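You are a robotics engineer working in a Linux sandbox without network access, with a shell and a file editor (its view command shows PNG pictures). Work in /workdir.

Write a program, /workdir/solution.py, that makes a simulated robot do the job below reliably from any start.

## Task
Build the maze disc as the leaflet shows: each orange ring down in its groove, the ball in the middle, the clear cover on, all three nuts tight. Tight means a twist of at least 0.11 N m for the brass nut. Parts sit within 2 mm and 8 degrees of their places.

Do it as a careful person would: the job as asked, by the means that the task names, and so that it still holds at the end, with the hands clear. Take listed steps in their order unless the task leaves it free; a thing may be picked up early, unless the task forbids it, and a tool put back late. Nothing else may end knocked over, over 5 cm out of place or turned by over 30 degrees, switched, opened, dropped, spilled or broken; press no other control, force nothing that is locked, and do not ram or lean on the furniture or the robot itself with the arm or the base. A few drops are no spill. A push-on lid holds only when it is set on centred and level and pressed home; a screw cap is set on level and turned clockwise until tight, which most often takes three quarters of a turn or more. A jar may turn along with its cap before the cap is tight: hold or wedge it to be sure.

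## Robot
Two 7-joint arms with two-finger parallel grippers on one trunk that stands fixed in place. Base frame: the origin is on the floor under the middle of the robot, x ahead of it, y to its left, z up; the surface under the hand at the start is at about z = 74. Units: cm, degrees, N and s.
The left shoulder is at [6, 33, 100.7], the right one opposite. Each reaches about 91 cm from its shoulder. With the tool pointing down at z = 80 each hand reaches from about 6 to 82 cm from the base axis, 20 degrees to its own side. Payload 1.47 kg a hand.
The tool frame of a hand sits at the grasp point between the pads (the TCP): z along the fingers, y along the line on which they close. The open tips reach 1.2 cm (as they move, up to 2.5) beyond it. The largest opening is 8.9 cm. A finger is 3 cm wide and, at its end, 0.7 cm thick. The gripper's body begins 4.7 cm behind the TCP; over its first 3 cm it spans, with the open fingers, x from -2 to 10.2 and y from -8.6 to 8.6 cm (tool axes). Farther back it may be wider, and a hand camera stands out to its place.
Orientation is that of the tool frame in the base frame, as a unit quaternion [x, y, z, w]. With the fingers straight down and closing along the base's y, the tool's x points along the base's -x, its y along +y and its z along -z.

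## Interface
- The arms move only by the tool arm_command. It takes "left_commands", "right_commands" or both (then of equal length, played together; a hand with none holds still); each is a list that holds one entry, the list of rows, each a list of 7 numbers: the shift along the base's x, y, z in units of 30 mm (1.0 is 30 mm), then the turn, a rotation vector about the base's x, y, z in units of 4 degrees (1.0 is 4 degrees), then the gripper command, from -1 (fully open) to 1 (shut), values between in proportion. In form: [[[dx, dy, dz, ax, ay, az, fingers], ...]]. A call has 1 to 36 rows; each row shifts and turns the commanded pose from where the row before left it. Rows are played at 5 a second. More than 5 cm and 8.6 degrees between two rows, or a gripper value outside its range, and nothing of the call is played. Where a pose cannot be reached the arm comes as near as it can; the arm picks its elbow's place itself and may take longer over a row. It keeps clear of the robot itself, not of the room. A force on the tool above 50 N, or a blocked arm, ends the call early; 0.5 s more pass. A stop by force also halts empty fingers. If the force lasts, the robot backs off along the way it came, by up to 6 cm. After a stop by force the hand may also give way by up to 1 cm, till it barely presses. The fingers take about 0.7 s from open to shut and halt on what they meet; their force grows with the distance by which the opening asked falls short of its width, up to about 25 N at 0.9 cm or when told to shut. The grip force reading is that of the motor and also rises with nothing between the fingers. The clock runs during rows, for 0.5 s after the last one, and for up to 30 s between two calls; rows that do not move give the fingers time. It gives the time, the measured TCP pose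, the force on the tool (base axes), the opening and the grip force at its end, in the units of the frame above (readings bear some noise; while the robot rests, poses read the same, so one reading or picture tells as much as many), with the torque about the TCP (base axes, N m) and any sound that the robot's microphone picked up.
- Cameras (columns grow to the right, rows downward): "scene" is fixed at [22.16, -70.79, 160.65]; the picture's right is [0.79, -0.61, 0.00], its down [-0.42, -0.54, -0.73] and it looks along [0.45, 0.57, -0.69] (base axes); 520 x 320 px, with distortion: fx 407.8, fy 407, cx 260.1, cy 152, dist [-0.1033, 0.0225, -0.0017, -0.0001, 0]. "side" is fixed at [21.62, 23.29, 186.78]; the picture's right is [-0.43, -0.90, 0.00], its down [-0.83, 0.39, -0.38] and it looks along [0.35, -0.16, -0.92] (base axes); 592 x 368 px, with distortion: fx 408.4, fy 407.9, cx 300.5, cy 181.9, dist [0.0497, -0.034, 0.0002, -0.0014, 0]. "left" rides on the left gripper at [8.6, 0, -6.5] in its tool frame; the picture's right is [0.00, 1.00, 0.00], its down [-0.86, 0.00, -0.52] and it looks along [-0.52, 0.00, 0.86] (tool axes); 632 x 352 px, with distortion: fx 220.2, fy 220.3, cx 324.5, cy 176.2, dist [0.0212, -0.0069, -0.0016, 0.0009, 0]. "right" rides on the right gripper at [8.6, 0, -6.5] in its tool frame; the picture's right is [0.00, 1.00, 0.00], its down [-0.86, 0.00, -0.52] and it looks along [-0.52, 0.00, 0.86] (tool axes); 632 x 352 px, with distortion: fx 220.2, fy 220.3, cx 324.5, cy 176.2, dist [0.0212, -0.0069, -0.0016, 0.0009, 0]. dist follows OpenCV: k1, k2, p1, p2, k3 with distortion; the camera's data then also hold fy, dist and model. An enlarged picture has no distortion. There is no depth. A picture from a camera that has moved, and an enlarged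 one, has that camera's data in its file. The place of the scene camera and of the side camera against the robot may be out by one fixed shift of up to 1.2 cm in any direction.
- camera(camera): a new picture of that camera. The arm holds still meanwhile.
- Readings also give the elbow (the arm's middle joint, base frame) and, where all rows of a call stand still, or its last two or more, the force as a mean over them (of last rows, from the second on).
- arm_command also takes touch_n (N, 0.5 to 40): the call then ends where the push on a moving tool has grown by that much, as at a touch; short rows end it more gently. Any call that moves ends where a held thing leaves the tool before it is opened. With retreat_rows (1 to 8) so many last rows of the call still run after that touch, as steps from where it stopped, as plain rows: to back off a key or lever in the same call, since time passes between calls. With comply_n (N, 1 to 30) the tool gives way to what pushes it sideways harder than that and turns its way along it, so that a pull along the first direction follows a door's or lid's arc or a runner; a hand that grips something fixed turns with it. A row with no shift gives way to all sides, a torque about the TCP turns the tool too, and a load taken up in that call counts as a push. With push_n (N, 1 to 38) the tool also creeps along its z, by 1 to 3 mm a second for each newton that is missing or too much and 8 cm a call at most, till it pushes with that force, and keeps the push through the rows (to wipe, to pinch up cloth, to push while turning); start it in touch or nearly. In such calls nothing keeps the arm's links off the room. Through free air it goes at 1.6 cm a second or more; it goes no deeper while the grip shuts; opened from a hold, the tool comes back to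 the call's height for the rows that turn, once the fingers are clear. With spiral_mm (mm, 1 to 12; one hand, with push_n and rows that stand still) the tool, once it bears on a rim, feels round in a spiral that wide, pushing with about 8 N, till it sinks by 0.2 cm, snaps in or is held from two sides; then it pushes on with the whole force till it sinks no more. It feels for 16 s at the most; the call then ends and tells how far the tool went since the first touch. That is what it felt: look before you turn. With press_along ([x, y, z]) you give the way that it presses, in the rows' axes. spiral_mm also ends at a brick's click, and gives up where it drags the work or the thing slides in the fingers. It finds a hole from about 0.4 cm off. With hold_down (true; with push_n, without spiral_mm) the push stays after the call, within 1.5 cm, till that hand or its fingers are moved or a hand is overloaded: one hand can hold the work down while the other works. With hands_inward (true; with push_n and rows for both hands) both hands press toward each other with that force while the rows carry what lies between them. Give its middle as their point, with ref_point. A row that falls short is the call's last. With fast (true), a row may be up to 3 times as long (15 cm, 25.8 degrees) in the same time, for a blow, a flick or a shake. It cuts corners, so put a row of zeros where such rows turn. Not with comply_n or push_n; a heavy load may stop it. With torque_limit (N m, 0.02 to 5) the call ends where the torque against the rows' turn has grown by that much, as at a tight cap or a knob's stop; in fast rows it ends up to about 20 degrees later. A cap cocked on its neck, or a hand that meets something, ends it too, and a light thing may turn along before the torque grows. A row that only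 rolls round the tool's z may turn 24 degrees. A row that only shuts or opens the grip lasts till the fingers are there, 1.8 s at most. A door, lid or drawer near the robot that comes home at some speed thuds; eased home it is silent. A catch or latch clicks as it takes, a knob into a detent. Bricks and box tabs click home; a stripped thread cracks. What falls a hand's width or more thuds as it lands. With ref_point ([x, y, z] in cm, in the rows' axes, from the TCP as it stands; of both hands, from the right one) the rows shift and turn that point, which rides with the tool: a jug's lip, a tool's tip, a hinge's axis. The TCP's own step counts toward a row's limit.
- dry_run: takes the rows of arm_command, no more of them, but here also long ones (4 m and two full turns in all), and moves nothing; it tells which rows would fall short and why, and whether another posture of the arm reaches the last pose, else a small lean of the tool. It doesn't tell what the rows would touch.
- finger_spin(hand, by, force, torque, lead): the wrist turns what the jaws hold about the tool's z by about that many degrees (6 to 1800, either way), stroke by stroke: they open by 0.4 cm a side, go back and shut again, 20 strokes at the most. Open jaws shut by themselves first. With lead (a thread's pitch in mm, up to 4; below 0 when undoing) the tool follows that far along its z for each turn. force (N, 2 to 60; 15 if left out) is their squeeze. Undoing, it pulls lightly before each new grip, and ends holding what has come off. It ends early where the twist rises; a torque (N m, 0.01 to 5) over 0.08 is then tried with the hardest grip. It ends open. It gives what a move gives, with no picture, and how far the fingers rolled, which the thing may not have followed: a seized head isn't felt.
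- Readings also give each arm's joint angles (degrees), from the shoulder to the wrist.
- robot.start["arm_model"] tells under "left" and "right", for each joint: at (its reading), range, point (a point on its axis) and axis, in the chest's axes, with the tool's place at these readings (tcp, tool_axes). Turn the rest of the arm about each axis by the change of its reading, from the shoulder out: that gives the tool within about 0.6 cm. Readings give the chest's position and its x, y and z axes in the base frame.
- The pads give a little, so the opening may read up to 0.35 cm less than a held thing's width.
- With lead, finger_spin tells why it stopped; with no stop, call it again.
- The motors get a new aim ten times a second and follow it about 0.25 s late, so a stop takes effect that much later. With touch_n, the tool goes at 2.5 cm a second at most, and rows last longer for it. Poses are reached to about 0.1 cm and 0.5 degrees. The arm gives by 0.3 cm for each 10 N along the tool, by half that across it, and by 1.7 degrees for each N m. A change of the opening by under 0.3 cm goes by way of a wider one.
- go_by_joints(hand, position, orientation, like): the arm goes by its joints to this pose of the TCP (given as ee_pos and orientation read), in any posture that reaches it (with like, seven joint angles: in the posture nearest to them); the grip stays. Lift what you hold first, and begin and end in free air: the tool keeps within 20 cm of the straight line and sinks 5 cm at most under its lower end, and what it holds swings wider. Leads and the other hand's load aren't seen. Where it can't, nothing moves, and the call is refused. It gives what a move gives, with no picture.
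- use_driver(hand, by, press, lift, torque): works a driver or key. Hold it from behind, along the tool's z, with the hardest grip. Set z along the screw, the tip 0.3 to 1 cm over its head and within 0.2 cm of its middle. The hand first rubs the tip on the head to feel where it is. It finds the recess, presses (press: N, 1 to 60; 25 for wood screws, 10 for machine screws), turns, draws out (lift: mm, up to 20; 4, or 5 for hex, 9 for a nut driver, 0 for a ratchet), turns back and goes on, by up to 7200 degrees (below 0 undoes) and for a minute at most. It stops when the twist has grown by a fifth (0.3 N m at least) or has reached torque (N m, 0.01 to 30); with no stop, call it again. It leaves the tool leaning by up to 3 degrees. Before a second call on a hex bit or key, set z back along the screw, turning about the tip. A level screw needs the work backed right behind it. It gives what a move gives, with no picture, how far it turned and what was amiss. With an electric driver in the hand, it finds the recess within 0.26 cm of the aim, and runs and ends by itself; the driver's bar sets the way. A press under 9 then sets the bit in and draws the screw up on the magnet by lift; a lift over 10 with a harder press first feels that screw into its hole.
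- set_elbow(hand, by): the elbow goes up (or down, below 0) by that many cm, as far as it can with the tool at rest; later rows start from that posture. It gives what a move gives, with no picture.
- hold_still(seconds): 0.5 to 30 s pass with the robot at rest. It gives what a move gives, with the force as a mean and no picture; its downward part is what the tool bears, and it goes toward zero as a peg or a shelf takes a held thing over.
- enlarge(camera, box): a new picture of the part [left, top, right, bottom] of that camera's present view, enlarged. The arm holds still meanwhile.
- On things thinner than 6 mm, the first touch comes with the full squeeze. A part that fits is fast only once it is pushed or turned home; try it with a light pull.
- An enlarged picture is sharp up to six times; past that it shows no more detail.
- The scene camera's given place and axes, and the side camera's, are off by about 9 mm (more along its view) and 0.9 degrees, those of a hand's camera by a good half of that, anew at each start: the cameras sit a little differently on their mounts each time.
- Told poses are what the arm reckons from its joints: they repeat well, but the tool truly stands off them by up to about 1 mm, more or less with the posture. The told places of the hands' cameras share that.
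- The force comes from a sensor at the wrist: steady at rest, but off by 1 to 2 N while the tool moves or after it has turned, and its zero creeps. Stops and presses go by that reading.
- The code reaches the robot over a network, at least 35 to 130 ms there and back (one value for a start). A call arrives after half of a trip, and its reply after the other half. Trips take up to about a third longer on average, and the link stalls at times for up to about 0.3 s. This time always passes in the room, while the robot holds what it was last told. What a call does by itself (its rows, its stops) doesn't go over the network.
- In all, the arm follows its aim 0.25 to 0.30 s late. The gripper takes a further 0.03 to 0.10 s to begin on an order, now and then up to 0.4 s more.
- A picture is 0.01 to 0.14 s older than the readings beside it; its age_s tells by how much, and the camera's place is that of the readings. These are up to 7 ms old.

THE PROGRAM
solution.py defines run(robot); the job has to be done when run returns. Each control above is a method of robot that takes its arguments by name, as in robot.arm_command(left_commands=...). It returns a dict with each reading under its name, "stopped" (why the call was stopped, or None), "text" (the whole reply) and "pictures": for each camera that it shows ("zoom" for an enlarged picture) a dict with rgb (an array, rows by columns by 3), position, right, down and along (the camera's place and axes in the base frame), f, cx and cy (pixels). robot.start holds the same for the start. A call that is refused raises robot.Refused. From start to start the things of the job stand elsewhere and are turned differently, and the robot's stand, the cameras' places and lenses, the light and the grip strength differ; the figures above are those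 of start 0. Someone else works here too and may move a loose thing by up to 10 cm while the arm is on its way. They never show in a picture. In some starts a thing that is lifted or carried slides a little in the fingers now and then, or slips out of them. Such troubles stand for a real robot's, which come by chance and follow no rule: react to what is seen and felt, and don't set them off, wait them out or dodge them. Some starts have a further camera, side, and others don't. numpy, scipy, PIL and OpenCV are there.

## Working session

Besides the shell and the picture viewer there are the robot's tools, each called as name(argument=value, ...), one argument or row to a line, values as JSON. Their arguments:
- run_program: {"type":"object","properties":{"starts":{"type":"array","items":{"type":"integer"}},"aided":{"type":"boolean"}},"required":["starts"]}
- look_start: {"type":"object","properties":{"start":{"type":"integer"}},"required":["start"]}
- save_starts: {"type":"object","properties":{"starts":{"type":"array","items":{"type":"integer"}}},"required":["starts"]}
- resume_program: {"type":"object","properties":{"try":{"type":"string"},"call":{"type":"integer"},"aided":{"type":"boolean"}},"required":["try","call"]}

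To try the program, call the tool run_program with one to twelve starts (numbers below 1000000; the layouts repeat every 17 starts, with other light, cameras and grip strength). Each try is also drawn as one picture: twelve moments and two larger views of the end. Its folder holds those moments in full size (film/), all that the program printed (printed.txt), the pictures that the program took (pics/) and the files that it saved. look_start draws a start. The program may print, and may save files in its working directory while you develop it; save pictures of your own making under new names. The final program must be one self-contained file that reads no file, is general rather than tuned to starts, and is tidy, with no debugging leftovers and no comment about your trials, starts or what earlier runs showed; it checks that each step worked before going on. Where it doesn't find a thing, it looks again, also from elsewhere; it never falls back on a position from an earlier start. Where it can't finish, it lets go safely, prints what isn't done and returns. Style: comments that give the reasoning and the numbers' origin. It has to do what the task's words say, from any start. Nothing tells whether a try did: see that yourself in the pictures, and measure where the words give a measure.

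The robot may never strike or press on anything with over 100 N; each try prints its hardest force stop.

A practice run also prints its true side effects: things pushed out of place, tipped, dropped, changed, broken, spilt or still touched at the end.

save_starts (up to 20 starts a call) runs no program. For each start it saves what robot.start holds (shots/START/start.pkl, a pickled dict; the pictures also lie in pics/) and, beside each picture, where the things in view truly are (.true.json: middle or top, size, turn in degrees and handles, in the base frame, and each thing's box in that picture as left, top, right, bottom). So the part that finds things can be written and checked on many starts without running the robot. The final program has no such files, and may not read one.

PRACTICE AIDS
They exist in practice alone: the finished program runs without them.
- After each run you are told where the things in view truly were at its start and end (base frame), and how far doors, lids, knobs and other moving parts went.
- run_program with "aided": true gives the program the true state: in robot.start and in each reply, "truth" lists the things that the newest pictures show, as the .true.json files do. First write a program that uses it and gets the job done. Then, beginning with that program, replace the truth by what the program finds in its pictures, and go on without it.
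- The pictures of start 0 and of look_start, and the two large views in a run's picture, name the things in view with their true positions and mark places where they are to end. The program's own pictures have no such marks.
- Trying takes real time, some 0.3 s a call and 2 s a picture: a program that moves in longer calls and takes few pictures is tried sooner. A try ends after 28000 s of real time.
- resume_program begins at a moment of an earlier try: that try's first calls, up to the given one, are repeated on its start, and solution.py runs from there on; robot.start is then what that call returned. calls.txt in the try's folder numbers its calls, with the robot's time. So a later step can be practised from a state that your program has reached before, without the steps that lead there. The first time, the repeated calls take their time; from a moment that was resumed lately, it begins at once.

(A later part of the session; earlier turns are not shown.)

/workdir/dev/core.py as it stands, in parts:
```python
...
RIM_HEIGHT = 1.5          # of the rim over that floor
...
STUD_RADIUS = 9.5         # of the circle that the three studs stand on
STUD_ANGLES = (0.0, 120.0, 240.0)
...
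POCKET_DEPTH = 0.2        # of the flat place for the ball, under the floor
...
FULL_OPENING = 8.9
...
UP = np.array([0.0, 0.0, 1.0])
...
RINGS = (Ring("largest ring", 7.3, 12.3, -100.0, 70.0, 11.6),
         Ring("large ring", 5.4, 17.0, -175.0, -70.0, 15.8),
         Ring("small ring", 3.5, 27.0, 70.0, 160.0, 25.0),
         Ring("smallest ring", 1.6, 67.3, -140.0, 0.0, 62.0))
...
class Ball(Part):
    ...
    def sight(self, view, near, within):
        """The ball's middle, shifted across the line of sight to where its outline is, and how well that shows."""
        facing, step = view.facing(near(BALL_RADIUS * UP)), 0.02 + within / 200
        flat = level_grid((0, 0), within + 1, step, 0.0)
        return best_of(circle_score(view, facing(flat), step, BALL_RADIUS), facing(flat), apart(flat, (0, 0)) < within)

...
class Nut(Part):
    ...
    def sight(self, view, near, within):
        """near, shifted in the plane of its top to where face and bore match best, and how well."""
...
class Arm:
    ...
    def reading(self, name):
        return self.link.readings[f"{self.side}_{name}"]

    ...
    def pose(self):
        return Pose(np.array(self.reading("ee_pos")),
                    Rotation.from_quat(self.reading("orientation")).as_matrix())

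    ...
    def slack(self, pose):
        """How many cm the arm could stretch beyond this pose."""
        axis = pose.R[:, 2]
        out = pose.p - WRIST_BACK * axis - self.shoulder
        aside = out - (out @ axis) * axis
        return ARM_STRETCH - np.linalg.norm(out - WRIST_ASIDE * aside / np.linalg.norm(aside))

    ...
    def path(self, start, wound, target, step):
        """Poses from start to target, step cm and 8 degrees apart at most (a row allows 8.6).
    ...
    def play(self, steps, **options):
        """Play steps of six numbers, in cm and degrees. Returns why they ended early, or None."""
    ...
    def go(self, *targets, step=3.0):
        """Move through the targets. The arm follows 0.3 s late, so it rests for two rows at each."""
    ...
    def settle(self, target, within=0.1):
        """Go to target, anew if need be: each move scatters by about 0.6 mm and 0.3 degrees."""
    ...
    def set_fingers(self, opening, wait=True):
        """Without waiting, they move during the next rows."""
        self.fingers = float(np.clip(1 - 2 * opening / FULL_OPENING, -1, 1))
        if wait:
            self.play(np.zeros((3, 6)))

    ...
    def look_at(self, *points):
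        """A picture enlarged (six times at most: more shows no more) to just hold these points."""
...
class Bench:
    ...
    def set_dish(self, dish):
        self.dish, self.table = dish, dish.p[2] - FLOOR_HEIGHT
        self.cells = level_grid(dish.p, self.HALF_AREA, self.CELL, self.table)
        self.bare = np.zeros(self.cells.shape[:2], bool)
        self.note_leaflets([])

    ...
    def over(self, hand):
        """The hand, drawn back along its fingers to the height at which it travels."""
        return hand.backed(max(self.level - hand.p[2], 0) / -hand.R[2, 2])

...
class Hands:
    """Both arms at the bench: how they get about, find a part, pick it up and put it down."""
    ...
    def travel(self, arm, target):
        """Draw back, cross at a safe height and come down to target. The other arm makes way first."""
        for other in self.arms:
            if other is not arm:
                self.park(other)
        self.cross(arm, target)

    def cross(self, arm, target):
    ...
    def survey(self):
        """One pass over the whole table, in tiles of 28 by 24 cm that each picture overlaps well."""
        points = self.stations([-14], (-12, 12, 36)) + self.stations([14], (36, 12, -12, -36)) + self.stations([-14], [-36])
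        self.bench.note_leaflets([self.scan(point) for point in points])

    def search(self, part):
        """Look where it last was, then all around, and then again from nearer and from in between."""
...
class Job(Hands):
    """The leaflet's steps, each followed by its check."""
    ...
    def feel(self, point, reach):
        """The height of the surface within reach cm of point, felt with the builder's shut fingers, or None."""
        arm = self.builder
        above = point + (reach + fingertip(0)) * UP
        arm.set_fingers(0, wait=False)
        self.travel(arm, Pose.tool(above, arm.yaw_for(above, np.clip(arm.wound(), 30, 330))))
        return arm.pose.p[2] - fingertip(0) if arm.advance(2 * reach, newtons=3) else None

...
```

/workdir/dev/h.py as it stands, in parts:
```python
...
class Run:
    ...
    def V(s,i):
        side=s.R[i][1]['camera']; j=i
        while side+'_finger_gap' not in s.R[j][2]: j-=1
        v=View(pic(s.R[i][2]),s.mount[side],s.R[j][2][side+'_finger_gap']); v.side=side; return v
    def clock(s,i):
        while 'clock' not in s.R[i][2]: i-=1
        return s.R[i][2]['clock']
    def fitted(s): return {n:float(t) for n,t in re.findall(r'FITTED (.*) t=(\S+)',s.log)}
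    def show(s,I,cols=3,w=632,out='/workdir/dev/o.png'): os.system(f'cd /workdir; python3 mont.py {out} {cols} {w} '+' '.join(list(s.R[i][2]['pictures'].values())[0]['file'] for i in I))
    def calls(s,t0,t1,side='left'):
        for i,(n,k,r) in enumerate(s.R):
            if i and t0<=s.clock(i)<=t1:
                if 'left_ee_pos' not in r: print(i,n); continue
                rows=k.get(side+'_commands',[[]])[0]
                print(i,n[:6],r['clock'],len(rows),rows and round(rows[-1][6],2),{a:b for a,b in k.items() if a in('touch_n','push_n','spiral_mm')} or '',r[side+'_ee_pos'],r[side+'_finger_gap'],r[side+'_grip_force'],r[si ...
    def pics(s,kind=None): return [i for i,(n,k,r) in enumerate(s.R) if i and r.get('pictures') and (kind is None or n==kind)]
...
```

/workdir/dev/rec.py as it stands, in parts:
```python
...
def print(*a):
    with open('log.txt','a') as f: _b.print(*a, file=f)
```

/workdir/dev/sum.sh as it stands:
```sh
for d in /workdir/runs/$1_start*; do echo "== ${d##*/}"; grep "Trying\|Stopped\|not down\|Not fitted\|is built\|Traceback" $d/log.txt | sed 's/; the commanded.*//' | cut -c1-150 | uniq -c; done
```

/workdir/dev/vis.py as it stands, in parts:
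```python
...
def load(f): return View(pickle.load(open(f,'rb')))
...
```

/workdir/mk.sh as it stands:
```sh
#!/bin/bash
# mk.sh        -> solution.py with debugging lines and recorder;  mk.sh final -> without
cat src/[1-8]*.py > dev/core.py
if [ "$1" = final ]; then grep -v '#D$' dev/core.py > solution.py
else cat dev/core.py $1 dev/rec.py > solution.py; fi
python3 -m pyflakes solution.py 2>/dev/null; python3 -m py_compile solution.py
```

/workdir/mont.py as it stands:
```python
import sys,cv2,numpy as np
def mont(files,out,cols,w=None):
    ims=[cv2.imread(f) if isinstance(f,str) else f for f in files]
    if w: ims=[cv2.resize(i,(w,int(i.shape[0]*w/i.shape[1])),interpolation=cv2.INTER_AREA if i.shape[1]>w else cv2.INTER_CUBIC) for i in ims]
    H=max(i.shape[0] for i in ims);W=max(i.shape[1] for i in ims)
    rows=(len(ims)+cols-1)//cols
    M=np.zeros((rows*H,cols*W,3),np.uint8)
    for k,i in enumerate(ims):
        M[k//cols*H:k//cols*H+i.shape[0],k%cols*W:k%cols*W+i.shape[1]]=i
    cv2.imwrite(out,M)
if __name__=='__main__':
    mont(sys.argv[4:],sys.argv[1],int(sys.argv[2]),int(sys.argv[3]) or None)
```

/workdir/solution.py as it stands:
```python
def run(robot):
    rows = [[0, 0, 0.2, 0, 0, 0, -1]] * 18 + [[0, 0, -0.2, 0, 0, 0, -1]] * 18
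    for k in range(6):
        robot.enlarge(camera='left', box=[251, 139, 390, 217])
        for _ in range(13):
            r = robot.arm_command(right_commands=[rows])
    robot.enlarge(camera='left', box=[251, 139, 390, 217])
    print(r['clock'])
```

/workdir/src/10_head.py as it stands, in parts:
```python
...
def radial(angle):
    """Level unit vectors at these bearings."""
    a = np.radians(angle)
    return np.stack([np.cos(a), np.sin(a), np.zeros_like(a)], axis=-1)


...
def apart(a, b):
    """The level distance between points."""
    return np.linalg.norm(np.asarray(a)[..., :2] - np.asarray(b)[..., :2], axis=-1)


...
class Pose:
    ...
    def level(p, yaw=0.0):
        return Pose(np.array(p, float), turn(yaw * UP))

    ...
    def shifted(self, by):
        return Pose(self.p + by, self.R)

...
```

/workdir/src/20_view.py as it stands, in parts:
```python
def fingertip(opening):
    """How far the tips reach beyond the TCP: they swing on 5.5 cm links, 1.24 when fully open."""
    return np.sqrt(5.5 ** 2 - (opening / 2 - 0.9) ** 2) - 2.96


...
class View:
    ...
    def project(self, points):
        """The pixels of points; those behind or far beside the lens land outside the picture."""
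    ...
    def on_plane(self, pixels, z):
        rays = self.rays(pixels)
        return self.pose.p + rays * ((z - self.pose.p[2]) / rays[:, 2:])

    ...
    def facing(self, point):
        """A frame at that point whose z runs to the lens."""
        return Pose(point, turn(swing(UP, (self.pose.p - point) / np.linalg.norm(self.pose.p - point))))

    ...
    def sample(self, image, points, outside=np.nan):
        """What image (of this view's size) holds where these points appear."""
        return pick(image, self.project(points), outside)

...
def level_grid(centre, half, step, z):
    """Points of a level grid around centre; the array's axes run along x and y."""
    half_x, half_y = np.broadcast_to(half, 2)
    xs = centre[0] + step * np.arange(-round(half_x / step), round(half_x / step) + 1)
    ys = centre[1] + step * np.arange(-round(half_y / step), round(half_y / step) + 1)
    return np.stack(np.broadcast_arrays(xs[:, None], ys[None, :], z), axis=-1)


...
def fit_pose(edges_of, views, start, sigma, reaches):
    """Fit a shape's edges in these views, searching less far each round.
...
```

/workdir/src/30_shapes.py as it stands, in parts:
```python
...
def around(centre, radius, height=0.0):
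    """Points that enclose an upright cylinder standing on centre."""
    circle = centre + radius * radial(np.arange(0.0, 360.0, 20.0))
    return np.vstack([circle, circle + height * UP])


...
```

View /workdir/dev/o.png

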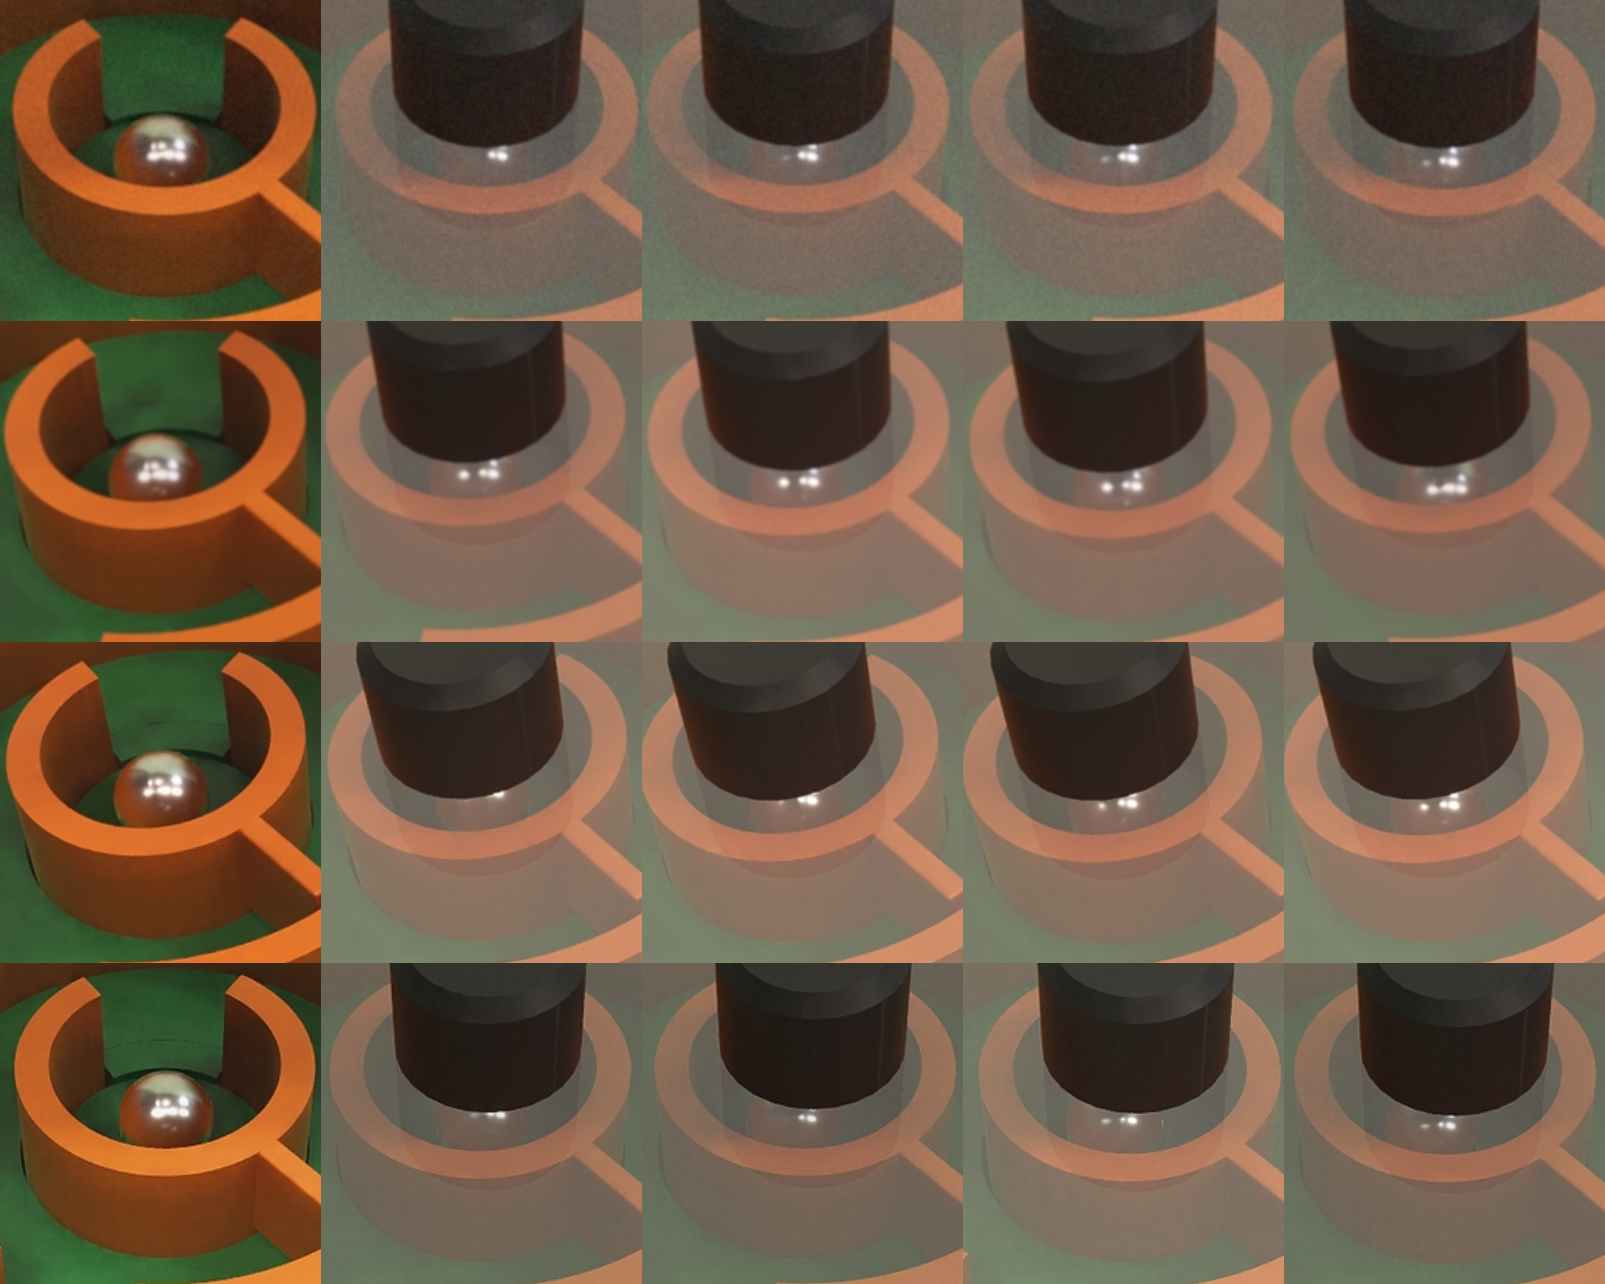

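```bash
cd /workdir/dev; cat > rs.py <<'E'
"""rs.py RUN CLOCK [stub.py]: solution.py that goes on from that moment of an earlier try. Prints the call number."""
import sys,base64,subprocess
from h import *
run,t=sys.argv[1],float(sys.argv[2]); r=Run(run)
i=max(i for i,(n,k,x) in enumerate(r.R) if 'left_ee_pos' in x and x['clock']<=t+.05)
st=dict(r.R[0][2]); st['pictures']={k:{**p,'rgb':np.zeros(p['rgb'].shape,np.uint8)} for k,p in st['pictures'].items()}
F=[n for n,x in r.fitted().items() if x<=t+.05]
poses={}
for name,p,yaw in re.findall(r'identify (.*?) \[.*?\] \(array\(\[([^\]]*)\]\), np.float64\(([^)]*)\)',r.log.split('  survey')[0]):
    poses[name]=(np.array(p.split(','),float),float(yaw))
for name,p in re.findall(r"\('(nut \d|ball)', array\(\[([^\]]*)\]",re.search(r'  survey.*',r.log)[0]): poses[name]=(np.array(p.split(','),float),0.)
leaf=eval(re.search(r'leaflets (.*)',r.log)[1].replace('inf','np.inf'))
builder=re.findall(r'calibrated (\w+) \[[^\]]*\] \[',r.log)[-1]
import zlib
S=base64.b64encode(zlib.compress(pickle.dumps(dict(start=st,mount=r.mount,dish=(r.dish.p,r.dish.yaw),F=F,poses=poses,leaf=leaf,builder=builder)))).decode()
open('state.py','w').write(f'''
import base64 as _b64, zlib as _z, pickle as _p
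_S=_p.loads(_z.decompress(_b64.b64decode("{S}")))
_init=Hands.__init__
def _new(self, robot):
    now=robot.hold_still(seconds=0.5)
    robot.start={{**_S['start'], **{{k:v for k,v in now.items() if k!='pictures'}}}}
    _init(self, robot)
    b=self.bench; b.set_dish(Pose.level(*_S['dish'])); b.leaflets=[tuple(l) for l in _S['leaf']]
    for a in self.arms:
        a.mount=_S['mount'][a.side]
        if a.side==_S['builder']: self.builder=a
    for p in b.parts:
        if p.name in _S['poses']: p.pose=p.home=Pose.level(*_S['poses'][p.name]); p.missing=False
        if p.name in _S['F']: p.fitted=True; p.missing=False; p.pose=b.dish@p.seats[0]
Hands.__init__=_new
Job.prepare=lambda self: None
'''+''.join(open('/workdir/'+f).read() for f in sys.argv[3:]))
subprocess.run('./mk.sh dev/state.py',shell=True,cwd='/workdir')
print('resume',run,'call',i,'fitted',F)
E
cat > x_press.py <<'E'
def _build(self):
    b=self.bench; arm=self.builder; d=b.dish
    other=[a for a in self.arms if a is not arm][0]
    def look(label):
        arm.set_fingers(FULL_OPENING, wait=False)
        self.travel(arm, arm.facing(d.p, 19, 30, -20)); arm.settle(arm.facing(d.p, 19, 30, -20))
        v=arm.look_at(around(d.p,3,2))
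        pocket=d.shifted(-POCKET_DEPTH*UP)
        m,s=b.ball.sight(v,pocket,0.5); m=v.on_plane(v.project(m),pocket.p[2]+.6)[0]
        ring,sh=fit_pose(RINGS[3].upper_edges,[v],d@RINGS[3].seats[0],np.array([.3,.3,.01,.02,.02,3]),(.16,.16,.12,.08))
        print(label,self.link.readings['clock'],'ball',(m-d.p)[:2]*10,'ring',(ring.p-d.p)[:2]*10,'rel',(m-ring.p)[:2]*10,s,sh)
    look('start')
    for ang,force in ((180,3),(60,3),(180,15)):
        print(self.feel(d(9.5*radial(ang)+RIM_HEIGHT*UP),1.0))
        for _ in range(26): arm.play(np.zeros((36,6)),push_n=force)
        print(arm.reading('ft_force'))
        arm.go(b.over(arm.pose))
        look(f'pressed {ang} {force}')
Job.build=_build
E
python3 rs.py 015_start71 544.9 dev/x_press.py
```

```text
resume 015_start71 call 268 fitted ['largest ring', 'large ring', 'small ring', 'smallest ring', 'ball']
```

resume_program(
  try="015_start71",
  call=269,
)

```text
start 71: the program ran to its end; ended at 563 s after 9 calls; force stops 0; side effects: none; picture: runs/018_start71/film.png
truly, at the start (base frame, cm): smallest maze ring middle [42.7, -33.7, 74.9], turned 126.0 degrees; small maze ring middle [71.7, 29.0, 74.9], turned -77.0 degrees; large maze ring middle [68.0, -39.3, 74.9], turned 98.0 degrees; largest maze ring middle [43.9, -19.2, 74.9], turned -78.0 degrees; steel ball middle [74.3, -4.5, 74.6], turned -175.0 degrees; clear cover middle [45.9, 31.3, 75.9], turned -68.0 degrees; brass nut middle [74.7, 41.4, 74.7], turned -150.0 degrees; brass nut middle [86.5, 30.3, 74.7], turned 128.0 degrees; brass nut middle [66.5, 17.5, 74.7], turned 125.0 degrees; tower pole middle [55.0, 70.0, 76.9], turned -90.0 degrees; lamp module middle [56.0, 60.0, 76.1], turned -90.0 degrees; ball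 holder middle [73.5, -14.0, 74.6], turned -90.0 degrees; lamp module middle [67.0, 59.0, 76.1], turned -90.0 degrees; tower lid middle [67.0, 69.5, 74.8], turned -90.0 degrees; maze dish middle [60.5, 2.0, 76.4], turned -90.0 degrees
truly, at the end (base frame, cm): smallest maze ring middle [60.0, 1.8, 76.0], turned -89.0 degrees; small maze ring middle [60.5, 1.8, 76.0], turned -91.0 degrees; large maze ring middle [60.5, 2.4, 76.0], turned -90.0 degrees; largest maze ring middle [60.6, 2.0, 76.0], turned -90.0 degrees; steel ball middle [60.4, 2.0, 75.9], turned -175.0 degrees; clear cover middle [45.9, 31.3, 75.9], turned -68.0 degrees; brass nut middle [74.7, 41.4, 74.7], turned -150.0 degrees; brass nut middle [86.5, 30.3, 74.7], turned 128.0 degrees; brass nut middle [66.5, 17.5, 74.7], turned 125.0 degrees; tower pole middle [55.0, 70.0, 76.9], turned -90.0 degrees; lamp module middle [56.0, 60.0, 76.1], turned -90.0 degrees; lamp module middle [67.0, 59.0, 76.1], turned -90.0 degrees; tower lid middle [67.0, 69.5, 74.8], turned -90.0 degrees
```

```bash
cd /workdir; cat runs/018_start71/log.txt | grep -v settle
```

```text
Stopped: the left hand did not get to its aim (left hand out of reach, approached as far as the arm can: row 1 (row 1: the arm is stretched; short by 0.4 cm and 2.0 degrees)).
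Not fitted: cover, nut 1, nut 2, nut 3.
```

```bash
cd /workdir/dev; sed -i 's/19, 30, -20/19, 180, -25/g' x_press.py; python3 rs.py 015_start71 544.9 dev/x_press.py
```

```text
resume 015_start71 call 268 fitted ['largest ring', 'large ring', 'small ring', 'smallest ring', 'ball']
```

resume_program(
  try="015_start71",
  call=269,
)

```text
start 71: the program ran to its end; ended at 1196 s after 100 calls; force stops 0; side effects: none; picture: runs/019_start71/film.png
truly, at the start (base frame, cm): smallest maze ring middle [42.7, -33.7, 74.9], turned 126.0 degrees; small maze ring middle [71.7, 29.0, 74.9], turned -77.0 degrees; large maze ring middle [68.0, -39.3, 74.9], turned 98.0 degrees; largest maze ring middle [43.9, -19.2, 74.9], turned -78.0 degrees; steel ball middle [74.3, -4.5, 74.6], turned -175.0 degrees; clear cover middle [45.9, 31.3, 75.9], turned -68.0 degrees; brass nut middle [74.7, 41.4, 74.7], turned -150.0 degrees; brass nut middle [86.5, 30.3, 74.7], turned 128.0 degrees; brass nut middle [66.5, 17.5, 74.7], turned 125.0 degrees; tower pole middle [55.0, 70.0, 76.9], turned -90.0 degrees; lamp module middle [56.0, 60.0, 76.1], turned -90.0 degrees; ball holder middle [73.5, -14.0, 74.6], turned -90.0 degrees; lamp module middle [67.0, 59.0, 76.1], turned -90.0 degrees; tower lid middle [67.0, 69.5, 74.8], turned -90.0 degrees; maze dish middle [60.5, 2.0, 76.4], turned -90.0 degrees
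truly, at the end (base frame, cm): smallest maze ring middle [60.0, 1.8, 76.0], turned -89.0 degrees; small maze ring middle [60.5, 1.8, 76.0], turned -91.0 degrees; large maze ring middle [60.5, 2.4, 76.0], turned -90.0 degrees; largest maze ring middle [60.6, 2.0, 76.0], turned -90.0 degrees; steel ball middle [60.6, 2.0, 75.9], turned -175.0 degrees; clear cover middle [45.9, 31.3, 75.9], turned -68.0 degrees; brass nut middle [74.7, 41.4, 74.7], turned -150.0 degrees; brass nut middle [86.5, 30.3, 74.7], turned 128.0 degrees; brass nut middle [66.5, 17.5, 74.7], turned 125.0 degrees; tower pole middle [55.0, 70.0, 76.9], turned -90.0 degrees; lamp module middle [56.0, 60.0, 76.1], turned -90.0 degrees; lamp module middle [67.0, 59.0, 76.1], turned -90.0 degrees; tower lid middle [67.0, 69.5, 74.8], turned -90.0 degrees
```

```bash
cd /workdir; cat runs/019_start71/log.txt | grep -v settle
```

```text
start 551.2 ball [-0.68  0.  ] ring [-0.06 -0.32] rel [-0.62  0.33] 0.8644116 0.9072164948453608
76.9641360134998
[-0.4, 0.2, 2.9]
pressed 180 3 763.4 ball [-0.68  0.  ] ring [ 0.2 -0.5] rel [-0.88  0.5 ] 0.8761418 0.9347826086956522
76.95413601349979
[-1.0, 0.7, 4.1]
pressed 60 3 976.4 ball [-0.9  -0.22] ring [-0.06 -0.79] rel [-0.84  0.57] 0.87828445 0.925531914893617
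76.95413601349979
[-2.0, 2.5, 15.0]
Stopped: the left hand did not get to its aim (None).
Not fitted: cover, nut 1, nut 2, nut 3.
```

```bash
cd /workdir/dev; python3 - <<'E'
from h import *
R=[]
with open('/workdir/runs/019_start71/rec.pkl','rb') as f:
    while True:
        try: R.append(pickle.load(f))
        except Exception: break
for i,(n,k,r) in enumerate(R):
    if i>=68 and 'left_ee_pos' in r and (i<76 or i>94 or i%5==0): print(i,n,r['clock'],k.get('push_n'),r['left_ee_pos'],r['left_ft_force'],r.get('sound'),r['stopped'])
E
```

```text
69 arm_command 979.1 None [51.01, 1.92, 80.38] [0.4, -0.1, -0.2] None None
70 arm_command 981.1 None [51.04, 1.91, 79.42] [0.0, 0.2, 0.3] None stopped in row 7 (left hand): the force on the tool changed by as much as was asked; the commanded pose now lies on the row's line, as far along as the tool got
71 arm_command 988.9 15 [51.14, 1.83, 79.39] [-5.8, 4.0, 15.8] None None
72 arm_command 996.7 15 [51.14, 1.83, 79.39] [-4.0, 1.5, 11.5] None None
73 arm_command 1004.5 15 [51.14, 1.82, 79.39] [-3.5, 3.5, 14.7] None None
74 arm_command 1012.3 15 [51.14, 1.82, 79.39] [-3.9, 2.8, 13.6] None None
75 arm_command 1020.1 15 [51.15, 1.81, 79.39] [-4.4, 4.0, 17.4] None None
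80 arm_command 1059.2 15 [51.17, 1.79, 79.39] [-3.6, 2.3, 13.1] None None
85 arm_command 1098.3 15 [51.21, 1.77, 79.39] [-4.4, 4.4, 17.4] None None
90 arm_command 1137.3 15 [51.23, 1.76, 79.39] [-1.8, 1.4, 12.7] None None
95 arm_command 1176.4 15 [51.23, 1.75, 79.39] [-2.2, 2.3, 15.0] None None
96 arm_command 1184.2 15 [51.24, 1.75, 79.39] [-2.0, 2.5, 15.0] None None
97 arm_command 1185.4 None [50.99, 1.98, 82.5] [-0.2, 0.1, -0.7] None None
98 arm_command 1186.3 None [51.03, 1.92, 83.47] [-0.1, 0.2, -0.8] None None
99 arm_command 1187.9 None [51.03, 1.92, 83.46] [-0.1, 0.1, -0.8] None None
100 arm_command 1195.7 None [39.98, 65.0, 100.72] [-0.2, 0.6, -0.6] None None
```

```bash
cd /workdir/dev; cat > b4.py <<'E'
from h import *
import sys
core.print=lambda *a:None
def glints(v,d):
    ring,sh=fit_pose(RINGS[3].upper_edges,[v],d@RINGS[3].seats[0],np.array([.3,.3,.01,.02,.02,3]),(.16,.16,.12,.08))
    c=ring.p.copy(); c[2]=d.p[2]+.85
    g=level_grid(c,1.0,.01,c[2]); im=v.sample(v.rgb.min(axis=2),g,0)
    th=cv2.morphologyEx(cv2.GaussianBlur(im,(0,0),2),cv2.MORPH_TOPHAT,cv2.getStructuringElement(cv2.MORPH_ELLIPSE,(31,31)))
    return np.maximum(th-15,0)*(apart(g,c)<.9)
def shift(a,b):
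    s=cv2.matchTemplate(np.pad(b,40).astype(np.float32),a.astype(np.float32),cv2.TM_CCORR_NORMED)
    i=np.unravel_index(s.argmax(),s.shape); return (np.array(i)-40)*.1,s.max()
for name in sys.argv[1:]:
    r=Run(name); T=[(n,float(t)) for n,t in re.findall(r'PROBE (.*) (\S+)\n',r.log)]
    G=[[glints(r.V(i),r.dish) for i in [i for i in r.pics() if r.clock(i)<=t+.05][-2:]] for n,t in T]
    out=[]
    for (n,t),a,b in zip(T[1:],G,G[1:]):
        s=[shift(x,y) for x,y in zip(a,b)]
        out.append(f"{n[:5]} "+' '.join(f"({v[0]:4.1f},{v[1]:4.1f})" if q>.8 else '     ?     ' for v,q in s))
    print(name[-2:],' | '.join(out))
E
python3 b4.py 015_start{71,73,74,75,76,78,79}; grep -h "spin" ../runs/015_start7[13469]/log.txt | sed 's/the twist.*asked for/T/; s/None \[ .*//; s/None \[-.*//' | cut -c1-50 | paste - - - | column -t | head -20
```

```text
71 cover      ?           ?      | nut 1 (-0.3, 0.2) (-0.4, 0.1) | nut 2 ( 0.1, 0.3) (-0.1, 0.2) | nut 3 (-0.3, 0.3) (-0.3, 0.3)
73 cover (-0.2, 0.0)      ?      | nut 1 (-0.1, 0.3) (-0.2, 0.1) | nut 2 (-0.3,-0.1) (-0.3, 0.1) | nut 3 (-1.2,-0.6) (-1.2,-0.5)
74 cover      ?           ?      | nut 1 (-0.3, 0.1) (-0.9,-0.2) | nut 2 (-0.1, 0.5) (-0.1, 0.3) | nut 3 (-0.1,-0.1) (-0.2,-0.1)
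75 cover      ?           ?      | nut 1 (-0.4, 0.7) (-0.2, 0.3) | nut 2 ( 0.2, 0.0) (-0.3,-0.2) | nut 3 (-0.2, 0.0) (-0.4,-0.1)
76 cover      ?           ?      | nut 1 (-0.3,-0.2) (-0.8,-0.5) | nut 2 (-0.2,-0.1) (-0.3, 0.0) | nut 3 (-0.7, 0.3) (-0.7, 0.3)
78 cover      ?           ?      | nut 1 (-0.2, 0.4) (-0.4, 0.3) | nut 2      ?      ( 0.6, 0.3) | nut 3 (-0.3, 0.2) (-0.3, 0.0)
79 cover      ?           ?      | nut 1 (-0.7, 1.7)      ?      | nut 2 ( 0.4, 0.4) ( 0.3, 0.2) | nut 3 (-0.9,-0.4) (-0.8,-0.2)bash: column: command not found
```

```bash
cd /workdir/dev; cat > slips.py <<'E'
from h import *
import sys
for d in sorted(sum((glob.glob(f'/workdir/runs/{p}_start*') for p in sys.argv[1:]),[])):
    if not os.path.exists(d+'/log.txt') or not os.path.exists(d+'/rec.pkl'): continue
    L=open(d+'/log.txt').read(); takes=[(float(t),n) for n,t in re.findall(r'take (.*?) (?:left|right) at .* t=(\S+)',L)]
    R=[]
    with open(d+'/rec.pkl','rb') as f:
        while True:
            try: R.append(pickle.load(f))
            except Exception: break
    out=[]
    for i,(n,k,r) in enumerate(R):
        s=r.get('stopped') or ''
        if s and not any(w in s for w in('as much as was asked','torque asked','it sank')):
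            side='left' if 'left_commands' in k or k.get('hand')=='left' else 'right'
            t,nm=max([x for x in takes if x[0]<=r['clock']],default=(0,'-'))
            out.append(f"   t={r['clock']} (+{r['clock']-t:.0f}s {nm}) {r[side+'_ee_pos']} {r.get('sound')} {s[:90]}")
    n=len(re.findall('has slid',L))
    if out or n: print(os.path.basename(d),'slid',n,*out,sep='\n' if 0 else ' ')
E
python3 slips.py 009 010 011 012 013 014 015 | cut -c1-420; sh sum.sh 015
```

```text
013_start51 slid 1
013_start52 slid 3
013_start53 slid 1    t=261.4 (+25s large ring) [43.76, -11.52, 81.51] None stopped in row 19 (right hand): the held thing left the tool; the commanded pose is now th
013_start54 slid 1
013_start55 slid 0    t=172.5 (+30s largest ring) [51.2, -9.11, 83.51] None stopped in row 8 (left hand): the held thing left the tool; the commanded pose is now the     t=439.4 (+17s small ring) [82.77, 37.29, 83.57] None stopped in row 7 (left hand): the held thing left the tool; the commanded pose is now the 
013_start57 slid 5
013_start62 slid 2    t=323.0 (+31s large ring) [41.06, -14.82, 83.47] None stopped in row 6 (left hand): the held thing left the tool; the commanded pose is now the 
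014_start63 slid 4
014_start64 slid 1    t=454.7 (+30s smallest ring) [58.17, 17.48, 83.56] None stopped in row 11 (left hand): the held thing left the tool; the commanded pose is now the
014_start66 slid 0    t=237.4 (+16s large ring) [69.05, -27.79, 83.39] None stopped in row 1 (right hand): the held thing left the tool; the commanded pose is now the
014_start67 slid 1
014_start68 slid 8    t=354.8 (+21s small ring) [73.74, 38.98, 83.45] None stopped in row 6 (left hand): the held thing left the tool; the commanded pose is now the 
014_start70 slid 8
015_start77 slid 0    t=1120.4 (+51s nut 3) [55.63, 3.8, 80.81] None the grip shut on nothing
015_start79 slid 0    t=710.9 (+15s nut 1) [64.28, 33.38, 83.38] None stopped in row 10 (left hand): the held thing left the tool; the commanded pose is now the
== 015_start71
      1 The maze disc is built and its nuts are tight.
== 015_start72
      1 The largest ring is not down in its groove.
      1 Trying again: the fingers met something on their way to the largest ring.
      2 Trying again: no hand can get at the largest ring.
      4 Trying again: the fingers met something on their way to the largest ring.
      1 Stopped: the largest ring could not be fitted in eight attempts.
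      1 Not fitted: largest ring, small ring, smallest ring, ball, cover, nut 1, nut 2, nut 3.
== 015_start73
      1 The maze disc is built and its nuts are tight.
== 015_start74
      1 The maze disc is built and its nuts are tight.
== 015_start75
      1 The large ring is not down in its groove.
      1 The maze disc is built and its nuts are tight.
== 015_start76
      1 The largest ring is not down in its groove.
      3 Trying again: it is unclear how the cover sits in the fingers.
      1 The maze disc is built and its nuts are tight.
== 015_start77
      1 Trying again: the cover does not drop over the studs.
      1 Trying again: nut 3 is not on its stud.
      1 Stopped: the nut 3 is nowhere to be seen.
      1 Not fitted: nut 3.
== 015_start78
      1 Trying again: the fingers met something on their way to the small ring.
      1 The maze disc is built and its nuts are tight.
== 015_start79
      1 Trying again: the cover does not drop over the studs.
      1 Trying again: the left hand did not get to its aim (stopped in row 10 (left hand): the held thing left the tool
      1 The maze disc is built and its nuts are tight.
```

```bash
cd /workdir/dev; cat > f1.py <<'E'
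from h import *
import sys
for d in sorted(glob.glob('/workdir/runs/015_start*')):
    r=Run(os.path.basename(d)); side=re.findall(r'calibrated (\w+) \[[^\]]*\] \[',r.log)[-1]; out=[]
    for i,(n,k,x) in enumerate(r.R):
        if n=='arm_command' and k.get('touch_n')==1.5:
            a,b=r.R[i+1][2],r.R[i+2][2]; cmd=(1-r.R[i+2][1][side+'_commands'][0][-1][6])*8.9/2
            if cmd>4.15 and cmd<4.25: continue
            depth=r.dish.p[2]+1.5-(b[side+'_ee_pos'][2]-fingertip(b[side+'_finger_gap']))
            f=np.array(b[side+'_ft_force'])
            out.append(f"d{depth:.2f} {a[side+'_finger_gap']:.2f}>{b[side+'_finger_gap']:.2f}/{cmd:.2f} g{b[side+'_grip_force']:.0f} F{np.hypot(*f[:2]):.0f},{f[2]:.0f}")
    print(d[-2:],' | '.join(out))
r=Run('015_start72'); 
print(re.findall(r'grip True.*',r.log))
E
python3 f1.py
```

```text
71 d1.02 0.52>0.96/0.94 g0 F2,1 | d0.81 0.57>0.99/0.99 g0 F0,0 | d0.62 7.33>7.85/7.80 g0 F0,-0 | d0.44 3.56>4.03/4.00 g0 F0,0
72 d1.03 0.53>0.94/0.94 g0 F1,-0 | d0.85 0.56>1.01/0.99 g0 F0,0
73 d1.05 0.53>0.96/0.94 g0 F1,0 | d0.86 0.59>0.99/0.99 g0 F0,-0 | d0.58 7.33>7.85/7.80 g0 F0,-0 | d0.45 3.53>4.03/4.00 g0 F0,-0
74 d0.99 0.53>0.96/0.94 g0 F1,-0 | d0.89 0.59>0.99/0.99 g0 F0,0 | d0.57 7.32>7.84/7.80 g0 F0,0 | d0.43 3.60>3.97/4.00 g0 F0,0
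75 d0.96 0.52>0.96/0.94 g0 F2,0 | d0.84 0.56>0.96/0.99 g0 F2,0 | d0.65 0.60>1.00/0.99 g0 F0,0 | d0.69 7.32>7.84/7.80 g0 F0,-0 | d0.41 3.60>3.96/4.00 g0 F0,-0
76 d0.99 0.48>1.00/0.94 g0 F0,0 | d0.87 0.55>0.96/0.99 g0 F2,-0 | d0.82 0.52>0.96/0.94 g0 F2,1 | d0.53 7.36>7.77/7.80 g0 F0,0 | d0.44 3.51>4.03/4.00 g0 F0,0
77 d0.43 0.48>1.00/0.94 g0 F0,-0 | d0.78 0.56>1.00/0.99 g0 F0,0 | d0.57 7.32>7.76/7.80 g0 F0,-0 | d0.47 3.52>4.36/4.00 g0 F0,-0
78 d0.96 0.52>0.95/0.94 g0 F2,-0 | d0.84 0.56>1.01/0.99 g0 F0,0 | d0.65 7.36>7.76/7.80 g0 F0,0 | d0.50 3.53>3.96/4.00 g0 F0,0
79 d1.00 0.52>0.96/0.94 g0 F3,1 | d0.84 0.57>0.99/0.99 g0 F0,-0 | d0.52 7.36>7.75/7.80 g0 F0,0 | d0.43 3.51>4.03/4.00 g0 F0,0
['grip True 0.88 0.5393965778820586 0.0 [-0.59  0.13 -2.45]', 'grip True 0.84 0.5393965778820586 0.0 [-0.37  0.03 -3.05]', 'grip True 0.84 0.5393965778820586 0.1 [-0.07  0.52 -3.46]', 'grip True 0.84 0.5393965778820586 0.2 [-0.18 -0.18 -3.55]', 'grip True 0.84 0.5393965778820586 0.1 [-0.58  0.59 -2.84]']
```

```bash
cd /workdir; for s in 77 79; do echo == $s; sed -n '/FITTED ball/,/FITTED cover/p' runs/015_start$s/log.txt | grep -v "^      cover\|PROBE" | cut -c1-170; done; grep -h -A3 "holes" runs/01[45]_start*/log.txt | grep -c gauge; for d in runs/01[45]_start*; do sed -n '/FITTED ball/,/FITTED cover/p' $d/log.txt | grep "gauge\|touch" | tail -n 4 | cut -c1-80 | paste - - | sed "s/^/${d: -2}/"; done
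```

```text
== 77
FITTED ball t=581.5
  take cover left at [44.31 37.61 78.6 ] lean 0 winding 173 slack 33.8 t=583.7
    look (array([44.37, 37.66, 75.26]), np.float64(-0.0), np.float64(0.2), array([ 0.56,  0.65, -1.47])) [  4.5  -3.6 -11.6 145.1  -0.4  38.1  -7. ]
      settle 0.82/0.29
      settle 0.56/0.29
    grip False 2.16 2.2 20.1 [ 0.79 -0.12 -0.02]
      holes 98.30000000000001 0.1814651082951501 0.034345349200182826
    gauge [ 0.84  0.23 -0.07] [-0.14 -0.04 98.07]
    confirm 0.9781420765027322 0.17868144946903933
      settle 0.23/0.30 0.32/0.19
    touch [ 0.03 -0.25  6.52  0.03  0.3  -0.01] [0.6, -0.1, -1.2]
    circle 0.1 None [ 0.93 -0.65  5.92 -0.04  0.05 -0.24] [0.3, -0.4, 2.5]
    circle 0.2 None [ 0.83  0.35  5.62 -0.13 -0.08 -0.01] [0.8, -0.7, 2.9]
    circle 0.30000000000000004 None [ 0.43 -0.05  5.32  0.16  0.21 -0.24] [0.5, 0.0, 0.1]
Trying again: the cover does not drop over the studs.
  put down cover [44.37 37.66 75.26] 0
  take cover left at [44.36 37.67 78.45] lean 0 winding 173 slack 33.8 t=635.9
    look (array([44.52, 37.6 , 75.26]), np.float64(-0.0), np.float64(0.2), array([ 1.55, -0.64,  0.02])) [ -9.1  -3.1   2.2 144.7   0.   38.1  -7.2]
      settle 0.74/0.43
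      settle 0.33/0.39
    grip False 2.2 2.2 20.0 [ 0.16  0.06 -0.19]
      holes 0.8 0.36024375200015885 0.06255222665885414
    gauge [ 0.13  0.15 -0.3 ] [-0.04 -0.32  1.03]
    confirm 0.9567567567567568 0.33573175843750225
      settle 0.59/0.27 0.51/0.23 0.36/0.23
    touch [ 0.28 -0.22 -0.32  0.03  0.21  0.01] [0.0, -0.1, -0.2]
    circle 0.1 None [ 0.18 -0.82 -0.42 -0.09 -0.13 -0.22] [0.5, -0.1, 2.7]
    eased [-0.62 -0.12  0.18 -0.09 -0.13 -0.22] [-0.2, 0.0, -1.5]
    cover check [-0.24 -0.81 -0.01  0.04  0.06  0.  ] 0.7165991902834008
FITTED cover t=682.7
== 79
FITTED ball t=592.0
  take cover left at [50.8  32.3  78.12] lean 0 winding 166 slack 29.7 t=594.1
    look (array([51.13, 32.18, 74.89]), np.float64(-0.0), np.float64(5.2), array([ 0.56,  0.05, -0.54])) [ 10.    4.3 -10.  137.2   5.   34.  -19.1]
      settle 0.58/0.35
      settle 0.86/0.58
    grip False 2.21 2.2 27.8 [ 0.02 -0.64  0.63]
      holes 74.2 0.6170849168387383 0.15362953269617227
    gauge [-0.2   0.06  0.57] [ 0.26  0.55 73.85]
    confirm 0.9827586206896551 0.1309248527439828
      settle 0.82/0.34 1.34/0.40 0.63/0.49 0.23/0.40
    touch [ 0.18 -0.16  2.33  0.06  0.   -0.02] [-0.1, 0.1, -1.1]
    circle 0.1 None [ 0.48 -0.56  2.23 -0.18 -0.24 -0.35] [-0.9, 0.5, 4.3]
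    circle 0.2 None [ 0.28 -0.36  1.93 -0.1  -0.16 -0.35] [0.9, -0.6, 2.1]
    circle 0.30000000000000004 None [-0.52 -0.06  1.23 -0.1   0.   -0.19] [0.1, -0.6, 0.7]
Trying again: the cover does not drop over the studs.
  put down cover [51.13 32.18 74.89] 0
  take cover left at [50.86 32.3  78.06] lean 0 winding 166 slack 29.6 t=645.4
    look (array([51.23, 32.24, 74.9 ]), np.float64(-0.0), np.float64(5.2), array([0.98, 0.62, 0.11])) [  2.2   4.5  -2.1 137.1   3.3  33.8 -17.5]
      settle 0.39/0.08
      settle 0.84/0.16
    grip False 2.16 2.2 27.6 [ 0.3   0.72 -0.26]
      holes 117.5 0.45565017699443133 0.16870826965395302
    gauge [-0.44  0.13 -0.56] [  0.06   0.28 117.59]
    confirm 0.9942857142857143 0.12493181038380138
      settle 0.74/0.22 0.65/0.12 0.49/0.23
    touch [ 0.05 -0.42 -0.4   0.01 -0.23  0.  ] [-0.1, 0.4, 0.2]
    circle 0.1 None [ 0.25 -0.42 -0.5  -0.09 -0.1  -0.23] [0.0, 0.4, 3.3]
    eased [-0.05 -0.32 -0.2  -0.09 -0.1  -0.23] [0.0, -0.1, -1.6]
    cover check [ 0.95 -0.72 -0.1   0.19  0.34 -0.  ] 0.7253218884120172
FITTED cover t=688.0
39
63    gauge None	    gauge None
63    gauge (array([-0.54,  0.12, -1.13]), array([-0.01, -0.14, 66.53]))	    touch [ 0.06  0.06 -0.01  0.1   0.18 -0.27] [-0.3, 0.3, 0.4]
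64    gauge None	    gauge (array([-0.37,  0.33, -1.01]), array([ -0.07,  -0.37, 107.37]))
64    touch [-0.09  0.18 -0.27  0.   -0.03 -0.18] [-0.3, 0.0, 0.1]	
65    gauge (array([ 0.01,  0.29, -0.41]), array([  0.19,   0.02, 100.2 ]))	    touch [ 0.38 -0.46 -0.17 -0.09  0.1   0.09] [0.3, 0.2, -0.3]
66    gauge (array([ 0.12,  0.06, -0.74]), array([-0.27, -0.11, 61.55]))	    gauge (array([-0.79,  0.24, -8.88]), array([ 0.27,  0.15, 63.54]))
66    touch [ 0.77  0.03 -0.27 -0.14 -0.1   0.01] [-0.1, 0.3, 1.0]	
67    gauge (array([ 0.34, -0.34, -1.21]), array([ 0.35,  0.18, 54.51]))	    gauge (array([ 0.32, -0.33, -4.35]), array([ 0.38,  0.24, 55.31]))
67    touch [ 0.61 -0.26 -0.14  0.03  0.12 -0.12] [-0.4, -0.1, -0.2]	
68    gauge None	    gauge None
68    gauge None	    gauge None
69    gauge (array([ 0.05,  0.23, -0.56]), array([-0.08, -0.02, 70.06]))	    touch [ 0.64 -0.22 -0.19 -0.15  0.06  0.16] [-0.3, -0.1, 0.7]
70    gauge None	    gauge None
70    gauge None	    gauge None
71    gauge [-0.03  0.06 -0.72] [-0.25  0.04 22.58]	    touch [ 0.8  -0.43 -0.39 -0.1  -0.17  0.01] [0.0, 0.1, -0.3]
73    gauge [-1.01  0.16 -0.82] [-0.16 -0.04 18.87]	    touch [ 0.6  -0.09 -0.23  0.05  0.13 -0.12] [0.2, -0.3, 0.0]
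74    gauge [-0.13  0.18  0.46] [  0.55  -0.37 118.56]	    touch [ 0.67 -0.32 -0.28 -0.02  0.2  -0.  ] [-0.2, -0.2, 0.5]
75    gauge [ 0.38  0.31 -0.68] [ -0.4   -0.69 108.76]	    touch [ 0.47 -0.28 -0.16  0.01 -0.08 -0.09] [-0.1, 0.3, 0.4]
76    gauge [-0.26 -0.22 -0.7 ] [ -0.13  -0.04 111.15]	    touch [ 0.05  0.11 -0.15  0.04  0.05 -0.2 ] [-0.6, 0.3, -0.3]
77    gauge [ 0.84  0.23 -0.07] [-0.14 -0.04 98.07]	    touch [ 0.03 -0.25  6.52  0.03  0.3  -0.01] [0.6, -0.1, -1.2]
77    gauge [ 0.13  0.15 -0.3 ] [-0.04 -0.32  1.03]	    touch [ 0.28 -0.22 -0.32  0.03  0.21  0.01] [0.0, -0.1, -0.2]
78    gauge [ 0.02 -0.03  0.19] [ 0.08  0.06 74.75]	    touch [ 0.42  0.1  -0.32 -0.03  0.11 -0.08] [0.1, -0.1, 0.3]
79    gauge [-0.2   0.06  0.57] [ 0.26  0.55 73.85]	    touch [ 0.18 -0.16  2.33  0.06  0.   -0.02] [-0.1, 0.1, -1.1]
79    gauge [-0.44  0.13 -0.56] [  0.06   0.28 117.59]	    touch [ 0.05 -0.42 -0.4   0.01 -0.23  0.  ] [-0.1, 0.4, 0.2]
```

```bash
cd /workdir/dev; python3 - <<'E'
from h import *
for s in (77,79):
    r=Run(f'015_start{s}'); F=r.fitted()
    I=[i for i,(n,k,x) in enumerate(r.R) if k.get('push_n')==5 and r.clock(i)>F['ball']]
    print(s,I[0],r.clock(I[0]-1),I[2], [c for c in r.R[0][2]['pictures']]); r.calls(r.clock(I[0])-14,r.clock(I[2]))
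E
cat > x_stuck.py <<'E'
def _build(self):
    b=self.bench; arm=self.builder; d=b.dish
    arm.look()
    for a in STUD_ANGLES: arm.look_at(around(d(STUD_RADIUS*radial(a)+RIM_HEIGHT*UP),1.2,1.5))
    other=[a for a in self.arms if a is not arm][0]
    t=other.facing(d.p+2*UP,34,200,25)
    print(t.p,other.slack(t),arm.pose.p)
    self.cross(other,t)
    other.look_at(around(d.p,11,3))
    for a in STUD_ANGLES: other.look_at(around(d(STUD_RADIUS*radial(a)+RIM_HEIGHT*UP),1.2,1.5))
Job.build=_build
Job.leave=lambda s:None
E
```

```text
77 312 607.0 314 ['scene', 'right', 'left', 'side']
307 arm_co 601.3 18 1.0  [60.43, 12.05, 83.25] 2.16 20.4 [0.5, 0.0, -1.1]  
308 camera
309 arm_co 602.6 3 1.0  [60.43, 11.96, 81.89] 2.16 19.9 [0.1, 0.1, -1.3]  
310 arm_co 603.6 2 1.0  [60.45, 11.97, 81.92] 2.16 19.8 [0.1, 0.1, -1.4]  
311 arm_co 607.0 21 1.0 {'touch_n': 3} [60.45, 11.95, 80.94] 2.16 20.7 [0.6, -0.1, -1.2]  stopped in row 13 (left hand): the force on the tool changed by as muc
312 arm_co 611.6 20 1.0 {'push_n': 5} [60.54, 11.91, 80.88] 2.16 19.9 [0.3, -0.4, 2.5]  
313 arm_co 616.2 20 1.0 {'push_n': 5} [60.53, 12.01, 80.85] 2.16 20.1 [0.8, -0.7, 2.9]  
314 arm_co 620.9 20 1.0 {'push_n': 5} [60.49, 11.97, 80.82] 2.16 19.4 [0.5, 0.0, 0.1]  
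79 317 619.4 319 ['scene', 'right', 'left', 'side']
310 arm_co 611.1 17 1.0  [60.57, 1.98, 83.24] 2.21 28.0 [-0.1, -0.5, -1.4]  
311 camera
312 arm_co 612.4 3 1.0  [60.5, 1.95, 81.62] 2.21 28.1 [0.0, -0.2, -1.3]  
313 arm_co 613.5 2 1.0  [60.49, 1.94, 81.83] 2.21 27.9 [-0.1, -0.2, -1.3]  
314 arm_co 614.5 2 1.0  [60.5, 1.95, 81.64] 2.21 27.9 [0.1, -0.3, -1.1]  
315 arm_co 615.5 2 1.0  [60.45, 1.95, 81.69] 2.21 28.1 [0.2, -0.1, -0.9]  
316 arm_co 619.4 21 1.0 {'touch_n': 3} [60.49, 1.93, 80.33] 2.21 27.7 [-0.1, 0.1, -1.1]  stopped in row 17 (left hand): the force on the tool changed by as muc
317 arm_co 624.0 20 1.0 {'push_n': 5} [60.52, 1.89, 80.32] 2.21 28.2 [-0.9, 0.5, 4.3]  
318 arm_co 628.7 20 1.0 {'push_n': 5} [60.5, 1.91, 80.29] 2.21 28.6 [0.9, -0.6, 2.1]  
319 arm_co 633.3 20 1.0 {'push_n': 5} [60.42, 1.94, 80.22] 2.21 27.1 [0.1, -0.6, 0.7]  
```

```bash
cd /workdir/dev; python3 rs.py 015_start77 607.0 dev/x_stuck.py
```

```text
resume 015_start77 call 311 fitted ['largest ring', 'large ring', 'small ring', 'smallest ring', 'ball']
```

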